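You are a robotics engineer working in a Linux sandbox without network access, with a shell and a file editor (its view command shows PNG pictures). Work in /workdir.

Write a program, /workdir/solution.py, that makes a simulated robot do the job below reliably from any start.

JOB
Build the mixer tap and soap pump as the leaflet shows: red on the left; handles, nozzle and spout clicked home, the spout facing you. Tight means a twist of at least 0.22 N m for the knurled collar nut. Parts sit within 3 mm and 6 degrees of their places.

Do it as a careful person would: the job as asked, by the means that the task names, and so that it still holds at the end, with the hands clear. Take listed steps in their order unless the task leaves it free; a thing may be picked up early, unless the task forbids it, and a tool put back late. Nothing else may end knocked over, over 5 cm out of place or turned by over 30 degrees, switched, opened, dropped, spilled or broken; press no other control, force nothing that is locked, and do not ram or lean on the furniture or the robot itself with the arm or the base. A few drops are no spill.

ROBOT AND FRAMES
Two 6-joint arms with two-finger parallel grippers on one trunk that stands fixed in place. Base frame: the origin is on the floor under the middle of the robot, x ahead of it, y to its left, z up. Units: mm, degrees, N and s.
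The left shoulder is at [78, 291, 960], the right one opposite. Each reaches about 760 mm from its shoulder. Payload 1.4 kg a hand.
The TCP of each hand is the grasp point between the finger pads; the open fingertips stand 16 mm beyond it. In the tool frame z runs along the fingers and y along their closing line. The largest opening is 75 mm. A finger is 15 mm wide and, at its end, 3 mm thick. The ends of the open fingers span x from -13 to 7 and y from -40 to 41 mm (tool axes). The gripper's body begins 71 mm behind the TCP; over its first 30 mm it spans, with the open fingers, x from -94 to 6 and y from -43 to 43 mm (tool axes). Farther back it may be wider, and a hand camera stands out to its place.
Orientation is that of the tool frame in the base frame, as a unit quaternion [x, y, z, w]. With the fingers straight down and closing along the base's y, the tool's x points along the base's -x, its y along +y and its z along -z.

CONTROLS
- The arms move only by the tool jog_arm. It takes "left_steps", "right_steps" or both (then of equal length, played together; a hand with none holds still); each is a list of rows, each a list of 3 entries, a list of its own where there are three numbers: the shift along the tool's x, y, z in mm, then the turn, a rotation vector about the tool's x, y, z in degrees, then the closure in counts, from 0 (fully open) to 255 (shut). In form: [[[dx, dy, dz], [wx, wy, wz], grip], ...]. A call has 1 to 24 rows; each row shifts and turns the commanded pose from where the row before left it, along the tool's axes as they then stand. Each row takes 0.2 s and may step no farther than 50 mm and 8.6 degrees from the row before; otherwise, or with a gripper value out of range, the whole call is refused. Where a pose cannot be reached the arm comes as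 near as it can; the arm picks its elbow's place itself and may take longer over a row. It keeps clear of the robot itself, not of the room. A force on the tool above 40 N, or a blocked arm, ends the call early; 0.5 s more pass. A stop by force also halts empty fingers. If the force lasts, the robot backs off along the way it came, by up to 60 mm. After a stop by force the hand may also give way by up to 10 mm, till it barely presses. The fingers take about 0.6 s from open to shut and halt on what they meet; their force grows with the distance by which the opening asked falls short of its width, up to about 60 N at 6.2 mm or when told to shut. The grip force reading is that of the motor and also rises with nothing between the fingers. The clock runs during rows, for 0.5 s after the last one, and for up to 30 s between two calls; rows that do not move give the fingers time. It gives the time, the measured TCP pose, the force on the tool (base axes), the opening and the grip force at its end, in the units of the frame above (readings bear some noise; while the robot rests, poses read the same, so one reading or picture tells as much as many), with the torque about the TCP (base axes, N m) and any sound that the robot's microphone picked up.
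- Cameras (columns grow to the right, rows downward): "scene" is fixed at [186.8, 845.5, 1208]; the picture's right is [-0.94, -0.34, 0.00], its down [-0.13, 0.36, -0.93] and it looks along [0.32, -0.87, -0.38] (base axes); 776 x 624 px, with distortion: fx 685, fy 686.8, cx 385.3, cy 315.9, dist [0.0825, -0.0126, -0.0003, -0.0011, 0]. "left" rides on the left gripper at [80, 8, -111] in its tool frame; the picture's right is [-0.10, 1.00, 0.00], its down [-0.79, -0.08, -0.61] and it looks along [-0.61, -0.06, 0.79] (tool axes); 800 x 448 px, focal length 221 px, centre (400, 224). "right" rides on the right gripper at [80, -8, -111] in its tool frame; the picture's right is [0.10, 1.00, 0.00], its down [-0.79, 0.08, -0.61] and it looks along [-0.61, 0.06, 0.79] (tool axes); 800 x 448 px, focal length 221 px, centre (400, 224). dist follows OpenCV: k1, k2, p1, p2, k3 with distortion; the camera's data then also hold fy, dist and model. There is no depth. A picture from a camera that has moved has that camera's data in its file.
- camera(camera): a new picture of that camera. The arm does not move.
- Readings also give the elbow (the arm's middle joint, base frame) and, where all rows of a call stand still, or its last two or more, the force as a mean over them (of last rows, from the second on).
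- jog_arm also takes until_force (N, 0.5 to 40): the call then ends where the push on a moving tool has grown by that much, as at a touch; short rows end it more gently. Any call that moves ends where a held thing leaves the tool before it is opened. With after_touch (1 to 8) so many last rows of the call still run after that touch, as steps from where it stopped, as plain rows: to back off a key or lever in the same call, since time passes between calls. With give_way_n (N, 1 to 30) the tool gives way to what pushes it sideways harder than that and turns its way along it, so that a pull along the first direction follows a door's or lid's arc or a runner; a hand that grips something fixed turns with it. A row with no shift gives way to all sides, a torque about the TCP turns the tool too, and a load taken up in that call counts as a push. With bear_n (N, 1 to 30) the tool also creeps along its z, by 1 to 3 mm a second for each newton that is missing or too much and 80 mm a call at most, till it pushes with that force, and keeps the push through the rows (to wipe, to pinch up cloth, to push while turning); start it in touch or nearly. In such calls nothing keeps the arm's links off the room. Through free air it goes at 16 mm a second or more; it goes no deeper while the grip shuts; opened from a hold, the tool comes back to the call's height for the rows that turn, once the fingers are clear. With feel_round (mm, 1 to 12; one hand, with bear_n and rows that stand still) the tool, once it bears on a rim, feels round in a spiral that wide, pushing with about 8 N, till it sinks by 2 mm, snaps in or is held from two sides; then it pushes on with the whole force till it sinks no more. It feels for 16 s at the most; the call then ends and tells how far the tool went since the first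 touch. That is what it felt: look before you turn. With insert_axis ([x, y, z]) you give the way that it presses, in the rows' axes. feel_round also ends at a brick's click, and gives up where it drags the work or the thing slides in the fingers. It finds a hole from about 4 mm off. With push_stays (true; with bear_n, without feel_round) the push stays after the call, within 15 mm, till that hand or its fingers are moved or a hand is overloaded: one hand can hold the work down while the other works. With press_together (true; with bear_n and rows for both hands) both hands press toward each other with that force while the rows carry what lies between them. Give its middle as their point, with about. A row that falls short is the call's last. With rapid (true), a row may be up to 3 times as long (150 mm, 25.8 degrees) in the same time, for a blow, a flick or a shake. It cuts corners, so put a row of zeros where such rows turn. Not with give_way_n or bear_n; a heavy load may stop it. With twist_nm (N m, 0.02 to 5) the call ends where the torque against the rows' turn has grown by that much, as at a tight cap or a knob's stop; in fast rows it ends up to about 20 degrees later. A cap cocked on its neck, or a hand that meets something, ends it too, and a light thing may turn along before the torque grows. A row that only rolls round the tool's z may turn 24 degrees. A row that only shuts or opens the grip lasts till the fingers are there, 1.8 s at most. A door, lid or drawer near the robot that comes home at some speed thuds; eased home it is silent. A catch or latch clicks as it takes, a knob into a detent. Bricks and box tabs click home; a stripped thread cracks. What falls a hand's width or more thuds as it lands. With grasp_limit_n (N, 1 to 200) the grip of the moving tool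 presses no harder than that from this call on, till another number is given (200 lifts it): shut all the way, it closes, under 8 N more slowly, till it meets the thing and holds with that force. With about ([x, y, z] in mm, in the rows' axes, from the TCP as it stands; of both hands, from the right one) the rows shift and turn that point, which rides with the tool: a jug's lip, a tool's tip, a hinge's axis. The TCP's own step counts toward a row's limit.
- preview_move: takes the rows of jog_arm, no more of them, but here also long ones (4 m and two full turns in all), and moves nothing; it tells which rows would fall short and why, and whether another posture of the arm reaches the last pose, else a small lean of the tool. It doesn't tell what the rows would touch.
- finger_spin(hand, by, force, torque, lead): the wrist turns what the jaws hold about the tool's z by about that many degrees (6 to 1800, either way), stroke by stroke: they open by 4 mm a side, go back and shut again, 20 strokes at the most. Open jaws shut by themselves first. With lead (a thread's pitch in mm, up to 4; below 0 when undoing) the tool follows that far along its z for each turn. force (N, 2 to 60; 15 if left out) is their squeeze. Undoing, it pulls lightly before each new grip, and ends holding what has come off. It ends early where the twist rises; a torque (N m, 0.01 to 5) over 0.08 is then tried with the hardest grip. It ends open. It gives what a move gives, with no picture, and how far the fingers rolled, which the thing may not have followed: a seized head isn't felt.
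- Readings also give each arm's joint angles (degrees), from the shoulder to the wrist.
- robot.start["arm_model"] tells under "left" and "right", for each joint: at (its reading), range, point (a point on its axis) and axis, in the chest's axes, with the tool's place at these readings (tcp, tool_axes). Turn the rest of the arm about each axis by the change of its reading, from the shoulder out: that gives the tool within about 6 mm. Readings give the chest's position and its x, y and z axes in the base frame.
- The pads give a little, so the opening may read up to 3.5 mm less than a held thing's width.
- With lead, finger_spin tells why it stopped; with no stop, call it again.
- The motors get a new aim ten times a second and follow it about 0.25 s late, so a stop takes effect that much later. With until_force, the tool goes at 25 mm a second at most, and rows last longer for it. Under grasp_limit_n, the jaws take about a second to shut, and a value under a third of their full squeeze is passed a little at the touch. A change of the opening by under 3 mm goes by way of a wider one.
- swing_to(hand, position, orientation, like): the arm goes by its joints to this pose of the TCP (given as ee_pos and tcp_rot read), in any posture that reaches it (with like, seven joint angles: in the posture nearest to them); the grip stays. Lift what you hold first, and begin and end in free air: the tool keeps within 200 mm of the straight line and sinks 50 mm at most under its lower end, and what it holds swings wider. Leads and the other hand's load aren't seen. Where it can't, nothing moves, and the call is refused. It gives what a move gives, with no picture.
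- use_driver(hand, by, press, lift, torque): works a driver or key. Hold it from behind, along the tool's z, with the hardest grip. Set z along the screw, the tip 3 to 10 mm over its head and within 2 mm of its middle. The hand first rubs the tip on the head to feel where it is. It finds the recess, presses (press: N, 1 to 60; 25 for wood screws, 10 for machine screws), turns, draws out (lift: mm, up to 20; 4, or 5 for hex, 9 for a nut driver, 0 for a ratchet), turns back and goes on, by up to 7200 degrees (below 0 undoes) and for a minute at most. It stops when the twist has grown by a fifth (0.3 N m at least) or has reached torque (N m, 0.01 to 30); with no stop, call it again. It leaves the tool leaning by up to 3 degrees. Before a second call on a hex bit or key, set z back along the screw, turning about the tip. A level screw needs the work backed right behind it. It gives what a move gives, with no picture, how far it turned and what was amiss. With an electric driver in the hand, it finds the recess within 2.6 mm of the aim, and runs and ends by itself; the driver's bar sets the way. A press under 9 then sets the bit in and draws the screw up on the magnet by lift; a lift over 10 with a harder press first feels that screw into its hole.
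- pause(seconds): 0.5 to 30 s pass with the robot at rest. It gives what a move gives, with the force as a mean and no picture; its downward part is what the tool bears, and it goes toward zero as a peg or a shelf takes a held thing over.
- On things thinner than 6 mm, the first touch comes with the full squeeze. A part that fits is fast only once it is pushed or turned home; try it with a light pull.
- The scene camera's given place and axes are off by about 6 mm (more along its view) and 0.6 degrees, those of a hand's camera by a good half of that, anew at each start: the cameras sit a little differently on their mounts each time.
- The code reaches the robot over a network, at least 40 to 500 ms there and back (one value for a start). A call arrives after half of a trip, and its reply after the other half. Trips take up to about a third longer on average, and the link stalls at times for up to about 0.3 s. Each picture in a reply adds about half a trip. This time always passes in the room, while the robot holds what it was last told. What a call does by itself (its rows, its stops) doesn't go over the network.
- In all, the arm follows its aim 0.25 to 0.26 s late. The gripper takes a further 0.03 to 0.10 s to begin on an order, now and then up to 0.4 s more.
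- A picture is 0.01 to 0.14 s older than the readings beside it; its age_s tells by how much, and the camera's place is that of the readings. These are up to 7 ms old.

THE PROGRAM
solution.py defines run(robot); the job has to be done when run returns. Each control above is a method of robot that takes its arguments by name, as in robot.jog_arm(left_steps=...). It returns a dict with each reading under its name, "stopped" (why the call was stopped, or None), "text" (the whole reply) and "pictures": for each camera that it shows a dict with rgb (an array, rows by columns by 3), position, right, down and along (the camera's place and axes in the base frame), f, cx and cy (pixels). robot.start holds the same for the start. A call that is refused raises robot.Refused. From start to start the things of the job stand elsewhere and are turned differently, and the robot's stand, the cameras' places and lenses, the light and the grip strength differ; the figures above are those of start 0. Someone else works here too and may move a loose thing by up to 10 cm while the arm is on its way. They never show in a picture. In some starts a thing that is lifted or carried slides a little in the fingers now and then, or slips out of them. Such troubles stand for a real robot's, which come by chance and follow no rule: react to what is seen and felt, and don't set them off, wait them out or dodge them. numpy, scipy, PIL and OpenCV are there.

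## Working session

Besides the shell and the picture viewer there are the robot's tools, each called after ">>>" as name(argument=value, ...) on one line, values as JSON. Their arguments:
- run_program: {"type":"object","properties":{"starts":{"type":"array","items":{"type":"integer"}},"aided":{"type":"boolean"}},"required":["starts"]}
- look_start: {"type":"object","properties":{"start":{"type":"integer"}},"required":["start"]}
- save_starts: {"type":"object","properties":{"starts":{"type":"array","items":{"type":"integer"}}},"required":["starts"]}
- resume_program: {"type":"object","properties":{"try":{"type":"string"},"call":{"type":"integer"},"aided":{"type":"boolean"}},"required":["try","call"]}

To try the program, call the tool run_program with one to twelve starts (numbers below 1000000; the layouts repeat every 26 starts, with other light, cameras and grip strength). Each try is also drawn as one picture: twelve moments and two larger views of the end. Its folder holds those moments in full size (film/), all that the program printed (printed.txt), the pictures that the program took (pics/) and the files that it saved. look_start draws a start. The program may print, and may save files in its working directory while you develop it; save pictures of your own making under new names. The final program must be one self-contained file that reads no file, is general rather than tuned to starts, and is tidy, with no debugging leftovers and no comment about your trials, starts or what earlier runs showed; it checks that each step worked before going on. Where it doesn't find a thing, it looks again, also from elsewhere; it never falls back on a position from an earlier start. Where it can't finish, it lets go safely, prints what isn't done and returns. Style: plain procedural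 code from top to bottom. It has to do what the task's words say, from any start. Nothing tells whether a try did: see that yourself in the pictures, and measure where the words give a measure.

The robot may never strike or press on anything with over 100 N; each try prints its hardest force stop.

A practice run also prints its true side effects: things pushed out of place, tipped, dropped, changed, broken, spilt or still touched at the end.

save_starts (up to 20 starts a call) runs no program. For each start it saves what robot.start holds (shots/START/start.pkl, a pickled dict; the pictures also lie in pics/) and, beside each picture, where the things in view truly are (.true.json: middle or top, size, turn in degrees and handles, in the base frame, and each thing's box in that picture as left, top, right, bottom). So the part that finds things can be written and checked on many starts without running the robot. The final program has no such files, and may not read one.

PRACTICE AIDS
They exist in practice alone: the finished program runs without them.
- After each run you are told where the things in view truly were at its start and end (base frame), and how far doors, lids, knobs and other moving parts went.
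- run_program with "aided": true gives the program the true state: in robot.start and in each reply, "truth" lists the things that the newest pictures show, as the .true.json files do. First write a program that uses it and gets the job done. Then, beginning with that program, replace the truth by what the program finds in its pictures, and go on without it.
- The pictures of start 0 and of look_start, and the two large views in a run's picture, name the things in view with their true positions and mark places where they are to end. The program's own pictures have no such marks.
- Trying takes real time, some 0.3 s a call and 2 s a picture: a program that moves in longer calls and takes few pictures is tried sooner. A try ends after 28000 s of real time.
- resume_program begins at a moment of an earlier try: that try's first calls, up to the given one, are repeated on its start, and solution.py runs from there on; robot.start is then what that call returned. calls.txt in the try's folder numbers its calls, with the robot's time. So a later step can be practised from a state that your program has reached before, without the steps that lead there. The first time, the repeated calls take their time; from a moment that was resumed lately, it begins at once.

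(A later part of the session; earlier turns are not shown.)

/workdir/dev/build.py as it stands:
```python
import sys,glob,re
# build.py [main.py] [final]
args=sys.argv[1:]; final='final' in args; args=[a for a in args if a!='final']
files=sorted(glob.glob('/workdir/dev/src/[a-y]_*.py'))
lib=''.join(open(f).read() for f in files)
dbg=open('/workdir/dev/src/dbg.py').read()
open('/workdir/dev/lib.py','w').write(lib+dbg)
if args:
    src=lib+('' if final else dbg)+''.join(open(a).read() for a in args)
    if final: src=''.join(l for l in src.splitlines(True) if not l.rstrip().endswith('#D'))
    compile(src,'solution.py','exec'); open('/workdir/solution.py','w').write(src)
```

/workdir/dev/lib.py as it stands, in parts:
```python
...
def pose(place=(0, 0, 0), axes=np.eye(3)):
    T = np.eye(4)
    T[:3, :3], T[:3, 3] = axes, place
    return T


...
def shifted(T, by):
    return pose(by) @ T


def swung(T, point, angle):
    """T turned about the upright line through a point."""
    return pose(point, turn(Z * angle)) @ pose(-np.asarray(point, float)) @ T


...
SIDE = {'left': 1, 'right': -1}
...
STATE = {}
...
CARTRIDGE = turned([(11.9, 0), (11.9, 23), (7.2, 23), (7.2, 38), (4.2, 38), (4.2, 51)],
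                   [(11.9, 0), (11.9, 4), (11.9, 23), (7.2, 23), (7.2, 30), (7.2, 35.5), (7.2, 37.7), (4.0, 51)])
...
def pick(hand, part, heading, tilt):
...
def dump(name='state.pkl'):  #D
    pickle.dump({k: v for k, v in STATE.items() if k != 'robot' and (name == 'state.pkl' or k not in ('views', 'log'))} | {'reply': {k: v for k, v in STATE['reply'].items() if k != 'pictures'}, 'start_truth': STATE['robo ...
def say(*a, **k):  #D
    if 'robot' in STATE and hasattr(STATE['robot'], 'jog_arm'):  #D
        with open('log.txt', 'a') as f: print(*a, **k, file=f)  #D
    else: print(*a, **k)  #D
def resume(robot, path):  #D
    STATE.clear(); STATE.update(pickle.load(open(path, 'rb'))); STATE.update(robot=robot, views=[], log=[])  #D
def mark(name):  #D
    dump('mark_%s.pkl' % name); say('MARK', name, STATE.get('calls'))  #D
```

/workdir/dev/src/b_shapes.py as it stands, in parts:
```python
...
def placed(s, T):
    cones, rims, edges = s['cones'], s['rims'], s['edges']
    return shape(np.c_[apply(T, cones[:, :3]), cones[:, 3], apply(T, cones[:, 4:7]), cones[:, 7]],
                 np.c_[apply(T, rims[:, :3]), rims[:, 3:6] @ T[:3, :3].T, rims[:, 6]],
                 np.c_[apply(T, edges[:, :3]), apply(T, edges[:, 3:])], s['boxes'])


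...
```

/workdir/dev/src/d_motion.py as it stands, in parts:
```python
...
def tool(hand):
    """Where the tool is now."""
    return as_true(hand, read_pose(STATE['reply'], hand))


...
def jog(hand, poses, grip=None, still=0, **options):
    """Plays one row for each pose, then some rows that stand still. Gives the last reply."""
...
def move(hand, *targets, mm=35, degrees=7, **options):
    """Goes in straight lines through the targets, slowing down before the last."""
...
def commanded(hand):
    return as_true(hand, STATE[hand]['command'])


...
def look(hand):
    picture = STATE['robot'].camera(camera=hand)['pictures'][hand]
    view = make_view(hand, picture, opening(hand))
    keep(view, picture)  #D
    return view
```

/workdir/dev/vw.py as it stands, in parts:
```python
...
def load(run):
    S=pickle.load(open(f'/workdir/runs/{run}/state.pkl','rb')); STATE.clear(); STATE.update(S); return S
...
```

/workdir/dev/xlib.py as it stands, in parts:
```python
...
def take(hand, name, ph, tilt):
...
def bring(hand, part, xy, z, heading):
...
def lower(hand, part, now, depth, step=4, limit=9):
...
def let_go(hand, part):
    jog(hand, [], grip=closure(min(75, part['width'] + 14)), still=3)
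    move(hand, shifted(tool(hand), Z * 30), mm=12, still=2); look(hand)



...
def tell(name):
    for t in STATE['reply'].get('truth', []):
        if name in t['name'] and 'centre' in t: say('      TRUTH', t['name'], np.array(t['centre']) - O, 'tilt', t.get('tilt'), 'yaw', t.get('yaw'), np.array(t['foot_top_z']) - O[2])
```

```bash
cd /workdir; cat > dev/lg.sh <<'E'
#!/bin/bash
# lg.sh run : compact log
d=$(ls -d /workdir/runs/$1* | head -1); sed -e 's/ lag \[[^]]*\]//; s/ M \[[^]]*\]//; s/  */ /g; s/\[ /[/g' $d/log.txt | cut -c1-${2:-200}; cat $d/printed.txt | tail -20
E
chmod +x dev/lg.sh; dev/lg.sh 014
```

```text
 travel [-177.62 -290. 39.85] height -100 24.6 [241.3 41.1]
 37 r 74.9 [-177.6 -289.1 40.3] h-0 t35.2 F [-0.09, -0.14, 0.6] w 49.1 0.0 
 locate [0.04 -0.53 0. -0.36 2.02 -1.51] 0.58
 39 r 77.0 [-176. -292.9 13.1] h0 t34.7 F [0.37, 0.08, 0.69] w 49.1 0.0 
 locate [0.28 -1.94 -0. 1.72 0.8 -0.04] 0.47
 41 r 78.9 [-177.3 -293.6 -6.9] h0 t35.0 F [0.01, 0.32, 0.87] w 49.1 0.1 
 42 r 81.2 [-177.3 -293.4 -6.8] h0 t34.9 F [-0.06, -0.02, 0.1] w 27.7 4.1 {'grasp_limit_n': 7} 
 43 r 82.2 [-177.3 -293.3 -6.8] h0 t34.9 F [0.06, -0.08, 0.22] w 27.1 20.4 {'grasp_limit_n': 25} 
 44 r 83.2 [-177.3 -293.2 -6.7] h0 t35.0 F [0.06, 0.1, -0.09] w 26.8 57.8 {'grasp_limit_n': 200} 
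 45 r 85.0 [-178.4 -292.5 26.2] h0 t34.7 F [0.03, -0.43, -1.11] w 26.8 58.1 
 travel [-7.79 -172.6 72.47] height 100 5.8 [9.2 22.4]
 46 r 88.0 [-10.1 -174.3 74.4] h16 t37.1 F [1.6, 1.0, -1.0] w 26.8 58.1 
 47 r 90.0 [-9.4 -173.3 62.2] h16 t37.1 F [-0.1, 0.16, -0.27] w 26.8 58.0 
 watch 1.56 [-66.03 26.7 124.33]
 travel [48.51 -30.47 116.67] height -100 27.8 [247.1 54.6]
 48 l 94.7 [48.4 -29.5 117.3] h-23 t50.0 F [-1.49, 0.9, -0.31] w 0.2 43.3 
 tap right [-0.09 0.14 -0.06 1.58 -0.97 0.77] 0.6
 tap left [0.28 0.33 0.22 0.98 -0.64 -0.47] 0.67
 held [0.75 -0.87 -0. -1.68 -0.46 1.69] [0.4 0.46] at [-3.01 -169.33 11.15] [-0.4 -0.58]
 TRUTH soap pump flange [-3. -169. 33.] tilt 2 yaw -74.0 [11. 56.]
 miss [-0.45 0.54 0.17 2.71 -1.47 7.15]
 51 r 97.8 [-6.2 -173.8 54.7] h16 t36.5 F [0.9, 0.33, -0.29] w 26.8 58.4 
 tap right [-0.1 0.13 -0.08 2.02 -1.3 0.77] 0.6
 miss [-0.06 0.13 0.1 -0.01 -0.16 -0.41]
 tap right [-0.12 0.14 -0.09 2. -1.39 0.76] 0.6
 tap left [0.27 0.33 0.24 0.86 -0.64 -0.59] 0.63
 held [0.28 1.46 0. 0.57 0.21 -0.38] [0.41 0.36] at [-0.51 -169.6 3.24] [1.35 0.04]
 TRUTH soap pump flange [0. -170. 26.] tilt 1 yaw -74.0 [3. 48.]
MARK flange 54
 55 r 101.1 [-5.4 -173.6 51.6] h16 t36.7 F [-0.14, 0.29, -0.63] w 26.8 58.0 
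 base z 0.2
 56 r 103.1 [-6.7 -174. 47. ] h16 t36.6 F [-0.25, 0.18, -0.38] w 26.8 57.9 
 base z -4.4
 57 r 104.9 [-5.7 -173.9 43.4] h16 t36.6 F [-0.14, 0.1, -0.23] w 26.8 57.7 
 base z -8.1
 58 r 106.7 [-6. -174.1 39.3] h16 t36.7 F [-0.25, -0.01, -0.19] w 26.8 57.4 
 base z -12.2
 59 r 108.5 [-5.9 -173.6 36. ] h16 t36.7 F [-0.22, 0.01, -0.18] w 26.8 58.0 
 base z -15.5
 60 r 110.4 [-5.7 -173.6 30.8] h16 t36.5 F [-0.83, -0.01, -0.36] w 26.8 58.1 
 base z -20.7
 61 r 112.4 [-5.8 -172.6 28.6] h16 t36.4 F [-3.53, -0.73, 4.58] w 26.8 58.0 
 base z -22.9
 62 r 114.4 [-5.7 -173.4 27.5] h16 t36.3 F [-4.49, -0.93, 10.15] w 26.8 57.4 
 base z -24.0
 TRUTH soap pump flange [1. -170. 0.] tilt 1 yaw -74.0 [-22. 23.]
 65 r 115.9 [-3.8 -173.4 24.8] h16 t36.5 F [-0.97, -0.13, 2.01] w 43.0 0.0 
 66 r 117.7 [-3.2 -173.3 53.5] h16 t36.6 F [0.23, 0.04, -0.61] w 43.0 0.0 
 TRUTH soap pump flange [1. -169. 0.] tilt 0 yaw -75.0 [-22. 22.]
 travel [-296.39 359.63 199.99] height -100 28.0 [56.3 246.2]
 69 l 122.0 [-296.3 360.3 199.6] h20 t15.1 F [-0.9, -0.3, -1.4] w 0.2 42.7 
 travel [-302.8 -366.38 223.99] height -100 1.5 [14.7 249.9]
 70 r 125.3 [-303.1 -365.6 225.3] h-23 t15.2 F [-0.1, 0.2, 0.3] w 43.0 0.1 
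MARK flange_done 70
 travel [-152.16 -358.39 25.85] height -100 5.8 [250.8 22.3]
 71 r 128.2 [-151.5 -358.2 26.1] h-20 t34.9 F [-0.89, -0.22, 0.08] w 53.8 0.1 
 locate [-0.53 -0.46 -0. 1.43 1.96 -1.14] 0.71
 73 r 130.1 [-151.9 -360.4 0.3] h-20 t35.0 F [-0.3, 0.22, 0.52] w 53.8 0.0 
 locate [0.01 -0.67 -0.01 0.87 1.01 0.22] 0.76
 75 r 132.0 [-152.3 -362.1 -20.4] h-20 t35.2 F [-0.61, -0.13, 0.58] w 53.8 0.1 
 76 r 134.4 [-152.5 -362. -20.9] h-20 t35.2 F [-0.18, 0.22, 0.13] w 32.5 4.4 {'grasp_limit_n': 7} 
 77 r 135.3 [-152.5 -361.9 -20.9] h-20 t35.2 F [-0.08, 0.27, -0.17] w 32.2 20.7 {'grasp_limit_n': 25} 
 78 r 136.3 [-152.3 -362.3 -20.8] h-20 t35.2 F [-0.38, 0.12, 0.25] w 31.8 58.3 {'grasp_limit_n': 200} 
 79 r 138.1 [-152.3 -362.4 13.9] h-20 t35.2 F [0.05, 0.1, -0.94] w 31.8 57.3 
 travel [-6.46 -4.78 128.17] height 140 3.7 [27.7 20.2]
 80 r 142.7 [-5.5 -4.3 127.9] h33 t36.3 F [-1.5, 0.8, 0.1] w 31.8 57.2 
 81 r 144.7 [-7.1 -5. 116.9] h33 t36.2 F [1.65, 1.04, 0.3] w 31.8 58.0 
 watch 1.96 [-107.72 150.96 136.46]
 travel [18.52 129.67 128.8 ] height -100 8.9 [245.9 25.4]
 82 l 148.7 [18.4 130.6 128.8] h-6 t49.6 F [-1.48, 0.72, 0.14] w 0.2 42.8 
 tap right [0.46 0.17 -0.01 0. 0.05 0.56] 0.65
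 tap left [0.15 0.11 0.07 0.69 0.17 -0.88] 0.58
 held [0.18 -0.7 0. -1.77 -0.27 2.01] [0.54 0.55] at [-2.07 -0.68 72.83] [-0.23 0.12]
 TRUTH spout bush [-2. -1. 90.] tilt 1 yaw -9.0 [72. 108.]
 miss [0.24 -0.09 0.16 0.96 -1.95 6.63]
 85 r 151.7 [-4.6 -4.2 110. ] h33 t36.0 F [0.54, 0.46, 0.44] w 31.8 57.9 
 tap right [0.44 0.25 -0.04 1. 0.29 0.59] 0.66
 miss [0.07 -0.18 0.17 -0.41 -0.13 -0.15]
 tap right [0.44 0.22 -0.06 1.12 0.3 0.56] 0.66
 tap left [0.14 0.12 0.1 0.58 0.28 -0.97] 0.58
 held [0.06 0.18 0. -0.04 -0.01 -0.06] [0.55 0.47] at [-0.24 0.38 66.01] [0.13 0.25]
 TRUTH spout bush [0. 0. 83.] tilt 1 yaw -9.0 [65. 101.]
MARK bush 88
 89 r 154.8 [-4.8 -4.7 106.1] h33 t36.0 F [0.77, 0.69, 0.26] w 31.8 57.7 
 base z 62.1
 90 r 156.8 [-4.9 -4.3 102.9] h33 t36.0 F [0.19, 0.01, 0.14] w 31.8 57.8 
 base z 58.9
 91 r 158.6 [-4.7 -4.7 98.7] h33 t36.0 F [0.16, -0.1, -0.23] w 31.8 57.3 
 base z 54.7
 92 r 160.3 [-4. -5.1 95. ] h33 t36.0 F [-1.69, -0.76, -0.43] w 31.8 58.1 
 base z 51.1
 93 r 162.3 [-4.5 -4.8 91.7] h33 t36.0 F [0.02, -0.08, 0.25] w 31.8 57.9 
 base z 47.8
 94 r 164.1 [-4.3 -5.1 88.3] h33 t36.0 F [-0.37, -0.1, -0.16] w 31.8 57.9 
 base z 44.4
 95 r 165.9 [-4.2 -5.2 84.3] h33 t36.0 F [-0.37, -0.06, 0.38] w 31.8 57.8 
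 base z 40.4
 96 r 167.9 [-4.4 -4.4 80.8] h33 t36.0 F [-1.25, -0.7, 1.47] w 31.8 57.6 
 base z 36.9
 TRUTH spout bush [0. 0. 54.] tilt 1 yaw -9.0 [37. 72.]
 99 r 169.6 [-2.8 -3.8 80.9] h33 t36.1 F [-0.44, -0.22, 0.42] w 47.8 0.1 
 100 r 171.3 [-2.5 -3.6 110. ] h33 t36.0 F [-0.3, -0.46, -0.76] w 47.8 0.1 
 TRUTH spout bush [0. 0. 53.] tilt 0 yaw -9.0 [36. 71.]
 travel [-296.39 359.63 199.99] height -100 10.9 [27.4 246.2]
 103 l 174.9 [-295.5 360. 200.2] h20 t15.0 F [-0.1, -0.9, -0.1] w 0.2 43.0 
 travel [-302.8 -366.38 223.99] height -100 4.9 [21.4 248.8]
 104 r 178.6 [-301.3 -367.6 222.8] h-22 t15.0 F [-0.4, 0.5, -0.6] w 47.8 0.1 
MARK bush_done 104
 travel [-79.5 363.68 24.85] height -100 3.7 [246.4 20.2]
 105 l 181.4 [-80.3 363.7 26.2] h10 t34.8 F [-0.85, -0.23, 0.29] w 33.8 0.0 
 locate [-0.37 -1.19 -0. -2.35 0.28 1.13] 0.6
 107 l 183.3 [-75.5 365.3 0.2] h10 t34.9 F [-0.7, -0.14, 0.47] w 33.8 0.0 
 locate [-0.29 -0.73 0. 0.8 -0.49 0.4 ] 0.6
 109 l 185.2 [-77.1 363.9 -18.3] h10 t35.0 F [0.2, 0.13, -0.01] w 33.8 0.1 
 110 l 187.6 [-76.9 363.6 -19.1] h10 t35.2 F [0.06, 0.01, -0.17] w 13.2 7.5 {'grasp_limit_n': 7} 
 111 l 188.8 [-76.9 363.6 -19.3] h10 t35.2 F [0.01, 0.24, 0.37] w 12.9 18.7 {'grasp_limit_n': 25} 
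 112 l 189.8 [-76.9 363.8 -19.2] h10 t35.2 F [0.01, 0.08, 0.38] w 12.5 55.9 {'grasp_limit_n': 200} 
 113 l 191.6 [-78.1 362.4 12.6] h10 t34.7 F [0.12, 0.03, -1.49] w 12.5 56.2 
 travel [-7.32 78.47 126.4 ] height 100 0.4 [31.3 19.5]
 114 l 195.1 [-7.1 79.5 126.2] h-24 t37.0 F [-3.2, 1.3, -1.7] w 12.5 56.0 
 115 l 197.1 [-7.6 79.2 116.1] h-24 t36.9 F [0.07, 0.25, -0.49] w 12.5 55.7 
 watch 1.96 [-81.9 -91.39 135.66]
 travel [47.74 -47.31 128.89] height -100 9.1 [254.8 25.6]
 116 r 201.3 [49.5 -48.3 128. ] h16 t49.6 F [-2.36, -1.26, -0.11] w 0.1 45.0 
 tap left [-0.26 0.21 0.18 0.56 -1.35 -1.72] 0.57
 tap right [0.44 -0.11 -0.07 -0.45 -0.14 0.83] 0.67
 held [0.26 -0.68 -0. -1.21 0.01 0.92] [0.43 0.65] at [-1.91 78.23 72.21] [-0.64 0.09]
 TRUTH red tap cartridge [-2. 78. 95.] tilt 2 yaw -103.0 [69. 121.]
 TRUTH blue tap cartridge [-116. 186. -40.] tilt 0 yaw -74.0 [-65. -14.]
 miss [-0.07 0.64 0.31 2.63 -2.68 6.81]
 119 l 204.5 [-6.2 75.3 109.8] h-24 t36.2 F [0.24, 0.16, -0.14] w 12.5 56.0 
 tap left [-0.21 0.11 0.12 0.94 -1.07 -1.36] 0.58
 miss [-0.12 -0.13 -0.32 0.39 0.83 0.78]
 121 l 206.8 [-5.5 76.1 108.6] h-24 t36.2 F [0.83, -0.38, -0.68] w 12.5 55.9 
 tap left [-0.32 0.11 0.11 0.98 -1.62 -1.59] 0.59
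 miss [0.1 0. -0.02 -0.02 -0.09 -0.56]
 tap left [-0.38 0.1 0.14 0.98 -1.81 -1.69] 0.59
 tap right [0.42 -0.12 -0.14 -0.13 -0.07 0.66] 0.64
 held [0.3 0.03 0. 0.01 -0.15 -0.04] [0.42 0.61] at [-0.02 75.12 64.77] [-0.14 -0.18]
 TRUTH red tap cartridge [0. 75. 88.] tilt 1 yaw -103.0 [62. 114.]
 TRUTH blue tap cartridge [-116. 186. -40.] tilt 0 yaw -74.0 [-65. -14.]
MARK cartridge 124
 125 l 210.1 [-6. 76.4 103.7] h-24 t36.2 F [1.33, -0.57, -0.33] w 12.5 55.6 
 base z 59.9
 126 l 211.8 [-6.2 76.4 99.5] h-24 t36.2 F [0.73, -0.34, -0.34] w 12.5 55.9 
 base z 55.7
 127 l 213.6 [-5.8 76.5 95.8] h-24 t36.2 F [-0.01, -0.09, 0.04] w 12.5 55.6 
 base z 52.0
 128 l 215.4 [-6.2 76.3 92.4] h-24 t36.2 F [0.76, -0.04, 0.04] w 12.5 56.1 
 base z 48.6
 129 l 217.2 [-5.5 76.4 88. ] h-24 t36.2 F [-0.83, 0.11, -0.17] w 12.5 55.9 
 base z 44.2
 130 l 219.2 [-6. 76.2 83.8] h-24 t36.3 F [0.82, -0.13, -0.43] w 12.5 55.2 
 base z 40.0
 131 l 221.1 [-5.8 76.5 81.6] h-24 t36.4 F [-1.68, 1.14, 3.5] w 12.5 56.1 
 base z 37.8
 132 l 222.9 [-5.4 77.2 80.9] h-24 t36.4 F [-1.87, 1.01, 8.01] w 12.5 56.4 
 base z 37.1
 133 l 224.9 [-4.7 77.1 79.4] h-24 t36.8 F [-4.11, 1.61, 11.5] w 12.5 55.5 
 base z 35.6
 TRUTH red tap cartridge [0. 75. 61.] tilt 1 yaw -102.0 [36. 87.]
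 TRUTH blue tap cartridge [-116. 186. -40.] tilt 0 yaw -74.0 [-65. -14.]
 136 l 227.4 [-4.4 77. 82.1] h-24 t36.8 F [0.0, 0.0, -0.3] w 28.5 0.0 
 137 l 229.4 [-4.4 77.1 110.5] h-24 t36.8 F [0.16, 0.0, -0.35] w 28.5 0.1 
 TRUTH red tap cartridge [0. 75. 61.] tilt 0 yaw -102.0 [36. 87.]
 TRUTH blue tap cartridge [-116. 186. -40.] tilt 0 yaw -74.0 [-65. -14.]
 travel [-302.8 -366.38 223.99] height -100 8.5 [25. 256.3]
 140 r 233.4 [-302. -367.8 222.4] h-23 t15.2 F [-0.5, 0.4, 0.7] w 0.1 44.7 
 travel [-296.39 359.63 199.99] height -100 14.2 [30.7 246.2]
 141 l 236.6 [-296.7 361.8 199.9] h20 t14.9 F [0.6, -0.2, 0.5] w 28.5 0.0 
MARK cartridge_done 141
```

```bash
cd /workdir/dev; cat > x5.py <<'E'


def twist(hand, axis):
    r = STATE['reply']; F = np.array(r.get(hand + '_mean force', r[hand + '_force']))
    return r[hand + '_moment'][2] + np.cross(tool(hand)[:3, 3] - axis, F)[2] / 1000


def run(robot):
    resume(robot, '/workdir/runs/014_start0/mark_cartridge_done.pkl'); h = 'left'
    STATE['built'].append(placed(CARTRIDGE, pose((0, 75, 36))))
    try:
        say(list(STATE['loose']), [p['pose'][:2, 3] for p in STATE['loose'].values()])
        name = [k for k, p in STATE['loose'].items() if k.startswith('nut') and p['pose'][1, 3] > 250][0]
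        part = take(h, name, 0, 30); now = bring(h, part, (0, 75), 87, 10); mark('nut')
        lower(h, part, now, 44, 3, 4); mark('nut_on')
        A = np.array([0, 75, 60.])
        for i in range(9):
            jog(h, [swung(commanded(h), A, -a) for a in (3.3, 6.6, 10)], still=3); say('   twist', round(twist(h, A), 2)); tell('nut')
        look(h); look('right')
    except Unfinished as e: print(e)
    finally:
        dump()
E
python3 - <<'E'
s=open('xlib.py').read()
s=s.replace("if name in t['name'] and 'centre' in t:","if name in t['name'] and 'centre' in t and min(np.hypot(*(np.array(t['centre']) - O - tool(h)[:3, 3])[:2]) for h in SIDE) < 70:")
open('xlib.py','w').write(s)
E
python3 build.py xlib.py x5.py
```

```text
(no output)
```

>>> resume_program(try="014_start0", call=141, aided=true)

```text
start 0: the program ran to its end; ended at 247 s after 9 calls; force stops 0; side effects: none; picture: runs/015_start0/film.png
truly, at the start (base frame, mm): red tap cartridge middle [468.0, 380.0, 755.0], turned -70.0 degrees; valve shroud middle [600.0, 255.0, 742.0], turned -60.0 degrees; blue tap cartridge middle [424.0, 201.0, 755.0], turned -74.0 degrees; valve shroud middle [519.0, 246.0, 742.0], turned -111.0 degrees; spout bush middle [395.0, -346.0, 747.0], turned -61.0 degrees; spout trim ring middle [410.0, -409.0, 736.0], turned -80.0 degrees; soap pump flange middle [370.0, -275.0, 760.0], turned -90.0 degrees; soap pump middle [440.0, -275.0, 778.0], turned -90.0 degrees; knurled collar nut middle [408.0, 322.0, 737.0], turned -112.0 degrees; red cross handle middle [708.0, 268.0, 744.0], turned -38.0 degrees; knurled collar nut middle [392.0, 103.0, 737.0], turned -87.0 degrees; blue cross handle middle [646.0, 99.0, 744.0], turned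 -62.0 degrees; swivel spout middle [559.0, -313.0, 842.0], turned 50.0 degrees; soap nozzle middle [489.0, -408.0, 742.0], turned 82.0 degrees
truly, at the end (base frame, mm): red tap cartridge middle [453.0, 415.0, 742.0], turned 20.0 degrees; valve shroud middle [600.0, 255.0, 742.0], turned -60.0 degrees; blue tap cartridge middle [424.0, 201.0, 755.0], turned -74.0 degrees; valve shroud middle [519.0, 246.0, 742.0], turned -111.0 degrees; spout bush middle [540.0, 15.0, 848.0], turned -9.0 degrees; spout trim ring middle [410.0, -409.0, 736.0], turned -80.0 degrees; soap pump flange middle [541.0, -154.0, 795.0], turned -75.0 degrees; soap pump middle [440.0, -275.0, 778.0], turned -90.0 degrees; knurled collar nut middle [408.0, 322.0, 737.0], turned -112.0 degrees; red cross handle middle [708.0, 268.0, 744.0], turned -38.0 degrees; knurled collar nut middle [392.0, 103.0, 737.0], turned -87.0 degrees; blue cross handle middle [646.0, 99.0, 744.0], turned -62.0 degrees; swivel spout middle [559.0, -313.0, 842.0], turned 50.0 degrees; soap nozzle middle [489.0, -408.0, 742.0], turned 82.0 degrees; concrete sample middle [380.0, -575.0, 738.0], turned -87.0 degrees; oak sample middle [490.0, -575.0, 738.0], turned -94.0 degrees
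no grip
```

```bash
cd /workdir; dev/lg.sh 015 250
```

```text
['shroud', 'blue cartridge', 'shroud2', 'ring', 'pump', 'nut', 'red handle', 'nut2', 'blue handle', 'nozzle', 'rack', 'spout'] [array([60., 240.]), array([-116., 186.]), array([-21., 231.]), array([-130., -424.]), array([-100., -290.]), array([-132.,
 travel [-138.57 307. 1.66] height -100 17.1 [246.1 33.6]
 142 l 236.7 [-302.1 443.2 13.9] h29 t27.1 F [-0.1, 0.1, 0.7] w 61.9 0.0 
 locate [0. 0. 0. 0. 0. 0.] -0.0
 144 l 238.0 [-300.3 441.1 12.6] h29 t27.0 F [-0.2, 1.3, 0.4] w 61.9 0.0 
 locate [0. 0. 0. 0. 0. 0.] 0.0
 146 l 239.1 [-300.3 441.1 12.6] h29 t27.0 F [0.1, -0.2, 1.2] w 61.9 0.0 
 147 l 239.9 [-300.3 441.1 12.6] h29 t27.0 F [0.6, -0.1, -0.1] w 61.9 0.1 
 148 l 244.7 [-300.5 441.1 12.5] h29 t27.0 F [-0.07, -0.19, 0.1] w 0.0 34.9 {'grasp_limit_n': 7} 
 149 l 245.7 [-300.5 441.1 12.5] h29 t27.0 F [0.01, -0.15, -0.05] w 0.0 34.2 {'grasp_limit_n': 25} 
 150 l 246.6 [-300.5 441.1 12.5] h29 t27.0 F [-0.02, 0.0, -0.06] w 0.0 34.8 {'grasp_limit_n': 200} 
no grip
```

```bash
cd /workdir; diff <(cut -c1-200 runs/014_start0/calls.txt) <(cut -c1-200 runs/015_start0/calls.txt) | head -40; ls runs/015_start0 runs/015_start0/pics | head -30; python3 - <<'E'
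import sys; sys.path.insert(0,'/workdir/dev')
from vw import *
S=load('015_start0')
print(S['log'][0]['text'])
E
```

```text
114,141c114,150
< 114 195.1 s jog_arm
< 115 197.1 s jog_arm
< 116 201.3 s jog_arm
< 117 201.4 s camera
< 118 201.7 s camera
< 119 204.5 s jog_arm
< 120 204.5 s camera
< 121 206.8 s jog_arm
< 122 206.8 s camera
< 123 207.2 s camera
< 124 207.4 s camera
< 125 210.1 s jog_arm
< 126 211.8 s jog_arm
< 127 213.6 s jog_arm
< 128 215.4 s jog_arm
< 129 217.2 s jog_arm
< 130 219.2 s jog_arm
< 131 221.1 s jog_arm
< 132 222.9 s jog_arm
< 133 224.9 s jog_arm
< 134 225.0 s camera
< 135 225.2 s camera
< 136 227.4 s jog_arm
< 137 229.4 s jog_arm
< 138 229.5 s camera
< 139 229.6 s camera
< 140 233.4 s jog_arm
< 141 236.6 s jog_arm
---
> 114 193.7 s jog_arm
> 115 195.7 s jog_arm
> 116 200.0 s jog_arm
> 117 200.1 s camera
> 118 200.4 s camera
> 119 203.1 s jog_arm
> 120 203.2 s camera
> 121 205.4 s jog_arm
> 122 205.5 s camera
> 123 205.8 s camera
runs/015_start0:
calls.txt
film
film.png
log.txt
pics
printed.txt
solution.py
state.pkl

runs/015_start0/pics:
175_left.json
175_left.png
177_left.json
177_left.png
time_s: 236.7
left_ee_pos: [234.0, 466.3, 811.4]
left_tcp_rot: [-0.239, 0.938, 0.081, 0.236]
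left_force: [-0.1, 0.1, 0.7]
left_moment: [0.04, 0.0, -0.01]
left_gripper_width: 61.9
left_finger_force: 0.0
left_joint angles: [-44.9, -7.5, 0.0, 156.3, 2.8, 84.3, -14.8]
left_elbow: [49.5, 291.3, 1223.0]
left hand out of reach, approached as far as the arm can: row 8 (row 8: the arm would meet the robot's body; short by 23.0 mm and 2.0 degrees)
right_ee_pos: [239.3, -351.1, 1015.1]
right_tcp_rot: [0.168, 0.978, -0.039, 0.114]
right_force: [0.9, 0.3, 0.6]
right_moment: [-0.05, 0.04, 0.0]
right_gripper_width: 0.0
right_finger_force: 46.3
right_joint angles: [-14.0, -20.8, 0.0, 112.6, 74.7, 93.4, 5.1]
right_elbow: [-13.2, -282.4, 1205.8]
left joints allow a turn about the tool's z of: [80.0, -70.0]
chest position: [0.1, 0.1, 960.1]
chest axes: [[1.0, 0.0, 0.0], [0.0, 1.0, 0.0], [0.0, 0.0, 1.0]]
```

View /workdir/runs/015_start0/film.png

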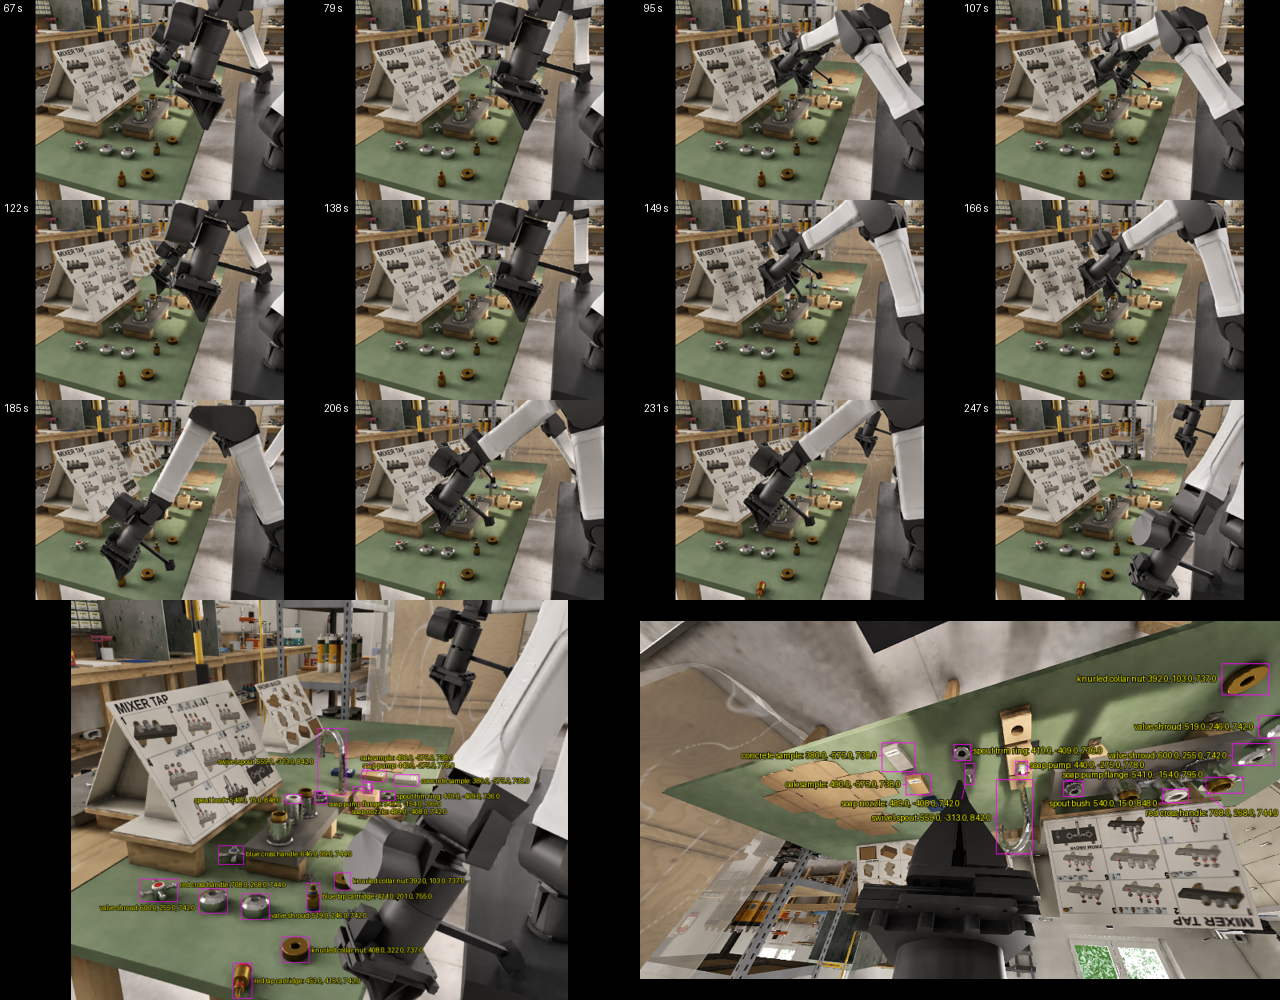

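```bash
cd /workdir/dev; cat > x5.py <<'E'


def run(robot):
    resume(robot, '/workdir/runs/009_start0/mark_calibrated.pkl'); h = 'left'
    try:
        for name, ph in (('red cartridge', 10), ('blue cartridge', -15), ('shroud2', -10), ('nut', 0)):
          part = STATE['loose'][name]
          for rep in range(3):
            say('PICK', name)
            pick(h, part, ph, 35); T0 = commanded(h); tell(part['kind'])
            for i in range(3):
                for T, mm in ((shifted(T0, Z * 35), 12), (shifted(T0, Z * 140), 35), (shifted(T0, [0, -80, 140]), 35), (shifted(T0, Z * 140), 35), (shifted(T0, Z * 20), 35)):
                    r = move(h, T, mm=mm)
                    if r['stopped']: break
                for t in r['truth']:
                    if part['kind'] in t['name'] and np.hypot(*(np.array(t['centre']) - O - T0[:3, 3])[:2]) < 60: say('   REL', name, np.array(t['centre']) - O - tool(h)[:3, 3], t['tilt'], r['stopped'])
                if r['stopped']: break
            if r['stopped']:
                say('LOST', name); look(h); move(h, shifted(T0, Z * 100), grip=0); break
            move(h, T0, mm=8, still=2); let_go(h, part)
    except Unfinished as e: print(e)
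    finally:
        dump()
E
python3 build.py xlib.py x5.py
```

```text
(no output)
```

>>> resume_program(try="009_start0", call=36, aided=true)

```text
start 0: the program ran to its end; ended at 415 s after 253 calls; force stops 0; side effects: none; picture: runs/016_start0/film.png
truly, at the start (base frame, mm): red tap cartridge middle [468.0, 380.0, 755.0], turned -70.0 degrees; valve shroud middle [600.0, 255.0, 742.0], turned -60.0 degrees; blue tap cartridge middle [424.0, 201.0, 755.0], turned -74.0 degrees; valve shroud middle [519.0, 246.0, 742.0], turned -111.0 degrees; spout bush middle [395.0, -346.0, 747.0], turned -61.0 degrees; spout trim ring middle [410.0, -409.0, 736.0], turned -80.0 degrees; soap pump flange middle [370.0, -275.0, 760.0], turned -90.0 degrees; soap pump middle [440.0, -275.0, 778.0], turned -90.0 degrees; knurled collar nut middle [408.0, 322.0, 737.0], turned -112.0 degrees; red cross handle middle [708.0, 268.0, 744.0], turned -38.0 degrees; knurled collar nut middle [392.0, 103.0, 737.0], turned -87.0 degrees; blue cross handle middle [646.0, 99.0, 744.0], turned -62.0 degrees; swivel spout middle [559.0, -313.0, 842.0], turned 50.0 degrees; soap nozzle middle [489.0, -408.0, 742.0], turned 82.0 degrees
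truly, at the end (base frame, mm): red tap cartridge middle [462.0, 377.0, 755.0], turned -68.0 degrees; valve shroud middle [600.0, 255.0, 742.0], turned -60.0 degrees; blue tap cartridge middle [412.0, 164.0, 742.0], turned -14.0 degrees; valve shroud middle [518.0, 247.0, 742.0], turned -112.0 degrees; spout bush middle [395.0, -346.0, 747.0], turned -61.0 degrees; spout trim ring middle [410.0, -409.0, 736.0], turned -80.0 degrees; soap pump flange middle [370.0, -275.0, 760.0], turned -90.0 degrees; soap pump middle [440.0, -275.0, 778.0], turned -90.0 degrees; knurled collar nut middle [392.0, 325.0, 737.0], turned -103.0 degrees; red cross handle middle [708.0, 268.0, 744.0], turned -38.0 degrees; knurled collar nut middle [392.0, 103.0, 737.0], turned -87.0 degrees; blue cross handle middle [646.0, 99.0, 744.0], turned -62.0 degrees; swivel spout middle [559.0, -313.0, 842.0], turned 50.0 degrees; soap nozzle middle [489.0, -408.0, 742.0], turned 82.0 degrees; concrete sample middle [380.0, -575.0, 738.0], turned -87.0 degrees; oak sample middle [490.0, -575.0, 738.0], turned -94.0 degrees
```

```bash
cd /workdir; dev/lg.sh 016 250 | grep -B1 -E "PICK|REL|LOST|stopped" | grep -v '^--' | cut -c1-170
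```

```text
PICK red cartridge
 49 l 91.5 [-78.4 364.7 0.2] h10 t35.1 F [0.6, 0.7, 0.8] w 12.5 59.6 
 REL red cartridge [3.38 0.31 -20.16] 0 None
 54 l 98.6 [-78.8 364.4 0.8] h10 t34.8 F [0.5, 0.1, -0.8] w 12.5 60.2 
 REL red cartridge [3.79 -0.42 -19.78] 0 None
 59 l 105.7 [-77.8 364.4 0.6] h10 t34.6 F [0.2, -0.3, -0.5] w 12.5 60.2 
 REL red cartridge [2.81 -0.44 -20.61] 1 None
 62 l 110.7 [-76.2 366.2 9. ] h10 t35.0 F [-0.12, -0.54, -0.78] w 28.5 0.1 
PICK red cartridge
 76 l 128.4 [-79.4 365.1 -0.1] h10 t34.8 F [-0.1, -0.2, -0.6] w 12.5 60.3 
 REL red cartridge [2.39 -0.12 -19.88] 0 None
 81 l 135.3 [-78.1 363.1 0.3] h10 t34.7 F [0.1, 0.6, -0.9] w 12.5 59.2 
 REL red cartridge [2.12 -0.09 -20.27] 0 None
 86 l 142.2 [-77.6 362.7 -0.1] h10 t34.7 F [0.6, -0.4, -0.6] w 12.5 60.2 
 REL red cartridge [1.63 1.3 -19.88] 0 None
 89 l 147.2 [-76.9 364.7 11.3] h10 t34.6 F [0.14, 0.13, -0.27] w 28.5 0.0 
PICK red cartridge
 103 l 163.9 [-81.2 363.5 -0.6] h10 t34.7 F [0.9, 0.2, 0.3] w 12.5 56.1 
 REL red cartridge [2.21 -0.52 -19.41] 1 None
 108 l 170.8 [-80.7 362.7 -0.8] h10 t34.9 F [-0.9, 0.4, 0.1] w 12.5 56.2 
 REL red cartridge [1.72 0.31 -19.16] 1 None
 113 l 177.9 [-81. 362.6 0.2] h10 t35.0 F [0.6, -0.4, 0.4] w 12.5 56.2 
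 REL red cartridge [3.01 -0.65 -20.16] 0 None
 116 l 182.9 [-78.6 362.4 9.3] h10 t35.0 F [-0.13, -0.06, -0.71] w 28.4 0.0 
PICK blue cartridge
 130 l 202.3 [-124.5 187.7 -2.1] h-15 t34.5 F [0.6, -0.3, 0.5] w 12.8 55.9 
 REL blue cartridge [5.52 -1.73 -17.94] 0 None
 135 l 209.2 [-122.6 187.4 -0.8] h-15 t34.5 F [-0.5, 0.6, -0.6] w 12.8 55.6 
 REL blue cartridge [5.62 -1.4 -18.24] 0 None
 140 l 216.3 [-123. 187.5 -1. ] h-15 t34.6 F [0.0, -0.6, -1.2] w 12.8 55.3 
 REL blue cartridge [5.02 -1.51 -19.03] 0 None
 143 l 221.3 [-120.2 187.2 7.3] h-15 t34.7 F [-0.05, 0.19, -0.84] w 28.7 0.0 
PICK blue cartridge
 153 l 232.7 [-122.9 188.3 12.7] h-15 t35.0 F [0.6, -0.8, -0.8] w 12.6 60.2 
 154 l 234.8 [-122.2 187.5 118.2] h-15 t35.2 F [0.3, -0.2, 0.2] w 0.2 12.1 stopped in row 5 (left hand): the held thing left the tool; the commanded pose is now the measu
 REL blue cartridge [-5.81 -38.54 -171.21] 90 stopped in row 5 (left hand): the held thing left the tool; the commanded pose is now the measured one
LOST blue cartridge
 156 l 236.1 [-124.9 187.5 78.9] h-15 t35.1 F [-0.2, -0.6, -0.2] w 75.1 0.0 
PICK shroud2
 169 l 253.8 [-31.4 233.2 -22.6] h-10 t34.8 F [-1.5, 0.6, -0.5] w 47.2 57.8 
 REL shroud2 [7.43 -1.24 -10.41] 0 None
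 174 l 260.9 [-30.6 232. -24.2] h-10 t34.9 F [-0.1, -0.2, 0.2] w 47.2 58.4 
 REL shroud2 [7.63 -1.98 -9.79] 0 None
 179 l 267.8 [-30.2 233.1 -22.7] h-10 t34.8 F [-0.7, 0.3, -0.6] w 47.2 57.4 
 REL shroud2 [7.23 -2.13 -10.31] 0 None
 182 l 272.7 [-30.7 233.6 -14.4] h-10 t35.0 F [-0.03, -0.09, -0.69] w 63.0 0.0 
PICK shroud2
 196 l 290.3 [-30.1 232.8 -21.9] h-10 t35.1 F [0.1, -0.5, 0.1] w 47.4 57.6 
 REL shroud2 [8.12 -1.84 -10.06] 0 None
 201 l 297.3 [-29.6 233.5 -22.6] h-10 t35.2 F [-1.7, -0.5, 0.2] w 47.3 57.9 
 REL shroud2 [7.6 -2.53 -10.44] 0 None
 206 l 304.2 [-28.5 233.2 -21.7] h-10 t35.2 F [-0.1, -0.3, -0.7] w 47.3 57.1 
 REL shroud2 [7.5 -3.23 -10.34] 0 None
 209 l 309.2 [-29.8 232. -12.2] h-10 t35.4 F [-0.03, 0.0, -0.47] w 62.8 0.2 
PICK shroud2
 223 l 326.7 [-30.9 232.6 -21.3] h-10 t34.8 F [-0.4, -0.2, -0.1] w 47.0 57.4 
 REL shroud2 [6.92 -1.59 -9.67] 0 None
 228 l 333.6 [-30.2 233.4 -23.3] h-10 t34.7 F [-0.5, 0.0, 0.1] w 47.0 57.5 
 REL shroud2 [7.23 -1.35 -9.71] 0 None
 233 l 340.5 [-29.6 234.6 -23.4] h-9 t34.8 F [-0.7, 0.2, -0.2] w 47.0 57.8 
 REL shroud2 [6.61 -2.64 -9.59] 0 None
 236 l 345.4 [-29.7 232.6 -12.3] h-10 t34.8 F [-0.34, -0.13, -0.49] w 62.7 0.0 
PICK nut
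 250 l 363.6 [-138.7 307.6 -26.8] h0 t34.9 F [-0.3, 0.3, 0.5] w 40.7 57.4 
 REL nut [4.73 -1.56 -12.19] 0 None
 255 l 370.5 [-138. 308.4 -25.8] h-0 t34.9 F [-1.8, 0.0, -0.1] w 40.7 57.6 
 REL nut [5.02 -2.44 -12.18] 0 None
 260 l 377.4 [-137.6 308.3 -26.2] h-0 t34.9 F [0.3, 0.0, 0.2] w 40.7 57.9 
 REL nut [4.62 -1.34 -11.78] 0 None
 263 l 382.4 [-135.7 308. -16.6] h-0 t35.0 F [0.18, 0.03, -1.04] w 56.6 0.0 
PICK nut
 277 l 399.4 [-139.8 308.9 -26.3] h0 t35.1 F [0.6, 0.4, -1.1] w 40.9 57.8 
 REL nut [4.8 -1.92 -12.74] 0 None
 282 l 406.3 [-140.9 309.3 -25.3] h0 t35.0 F [-0.5, -0.5, -0.8] w 40.9 57.5 
 REL nut [4.9 -2.3 -12.66] 0 None
 286 l 411.6 [-140.2 308.2 94.6] h0 t35.0 F [0.5, 0.9, -0.9] w 40.9 57.5 
 287 l 413.6 [-139.6 309.4 -25.3] h0 t35.5 F [0.3, 0.7, -0.1] w 0.1 45.1 stopped in row 5 (left hand): the held thing left the tool; the commanded pose is now the measure
 REL nut [-8.43 0.57 -32.67] 0 stopped in row 5 (left hand): the held thing left the tool; the commanded pose is now the measured one
LOST nut
```

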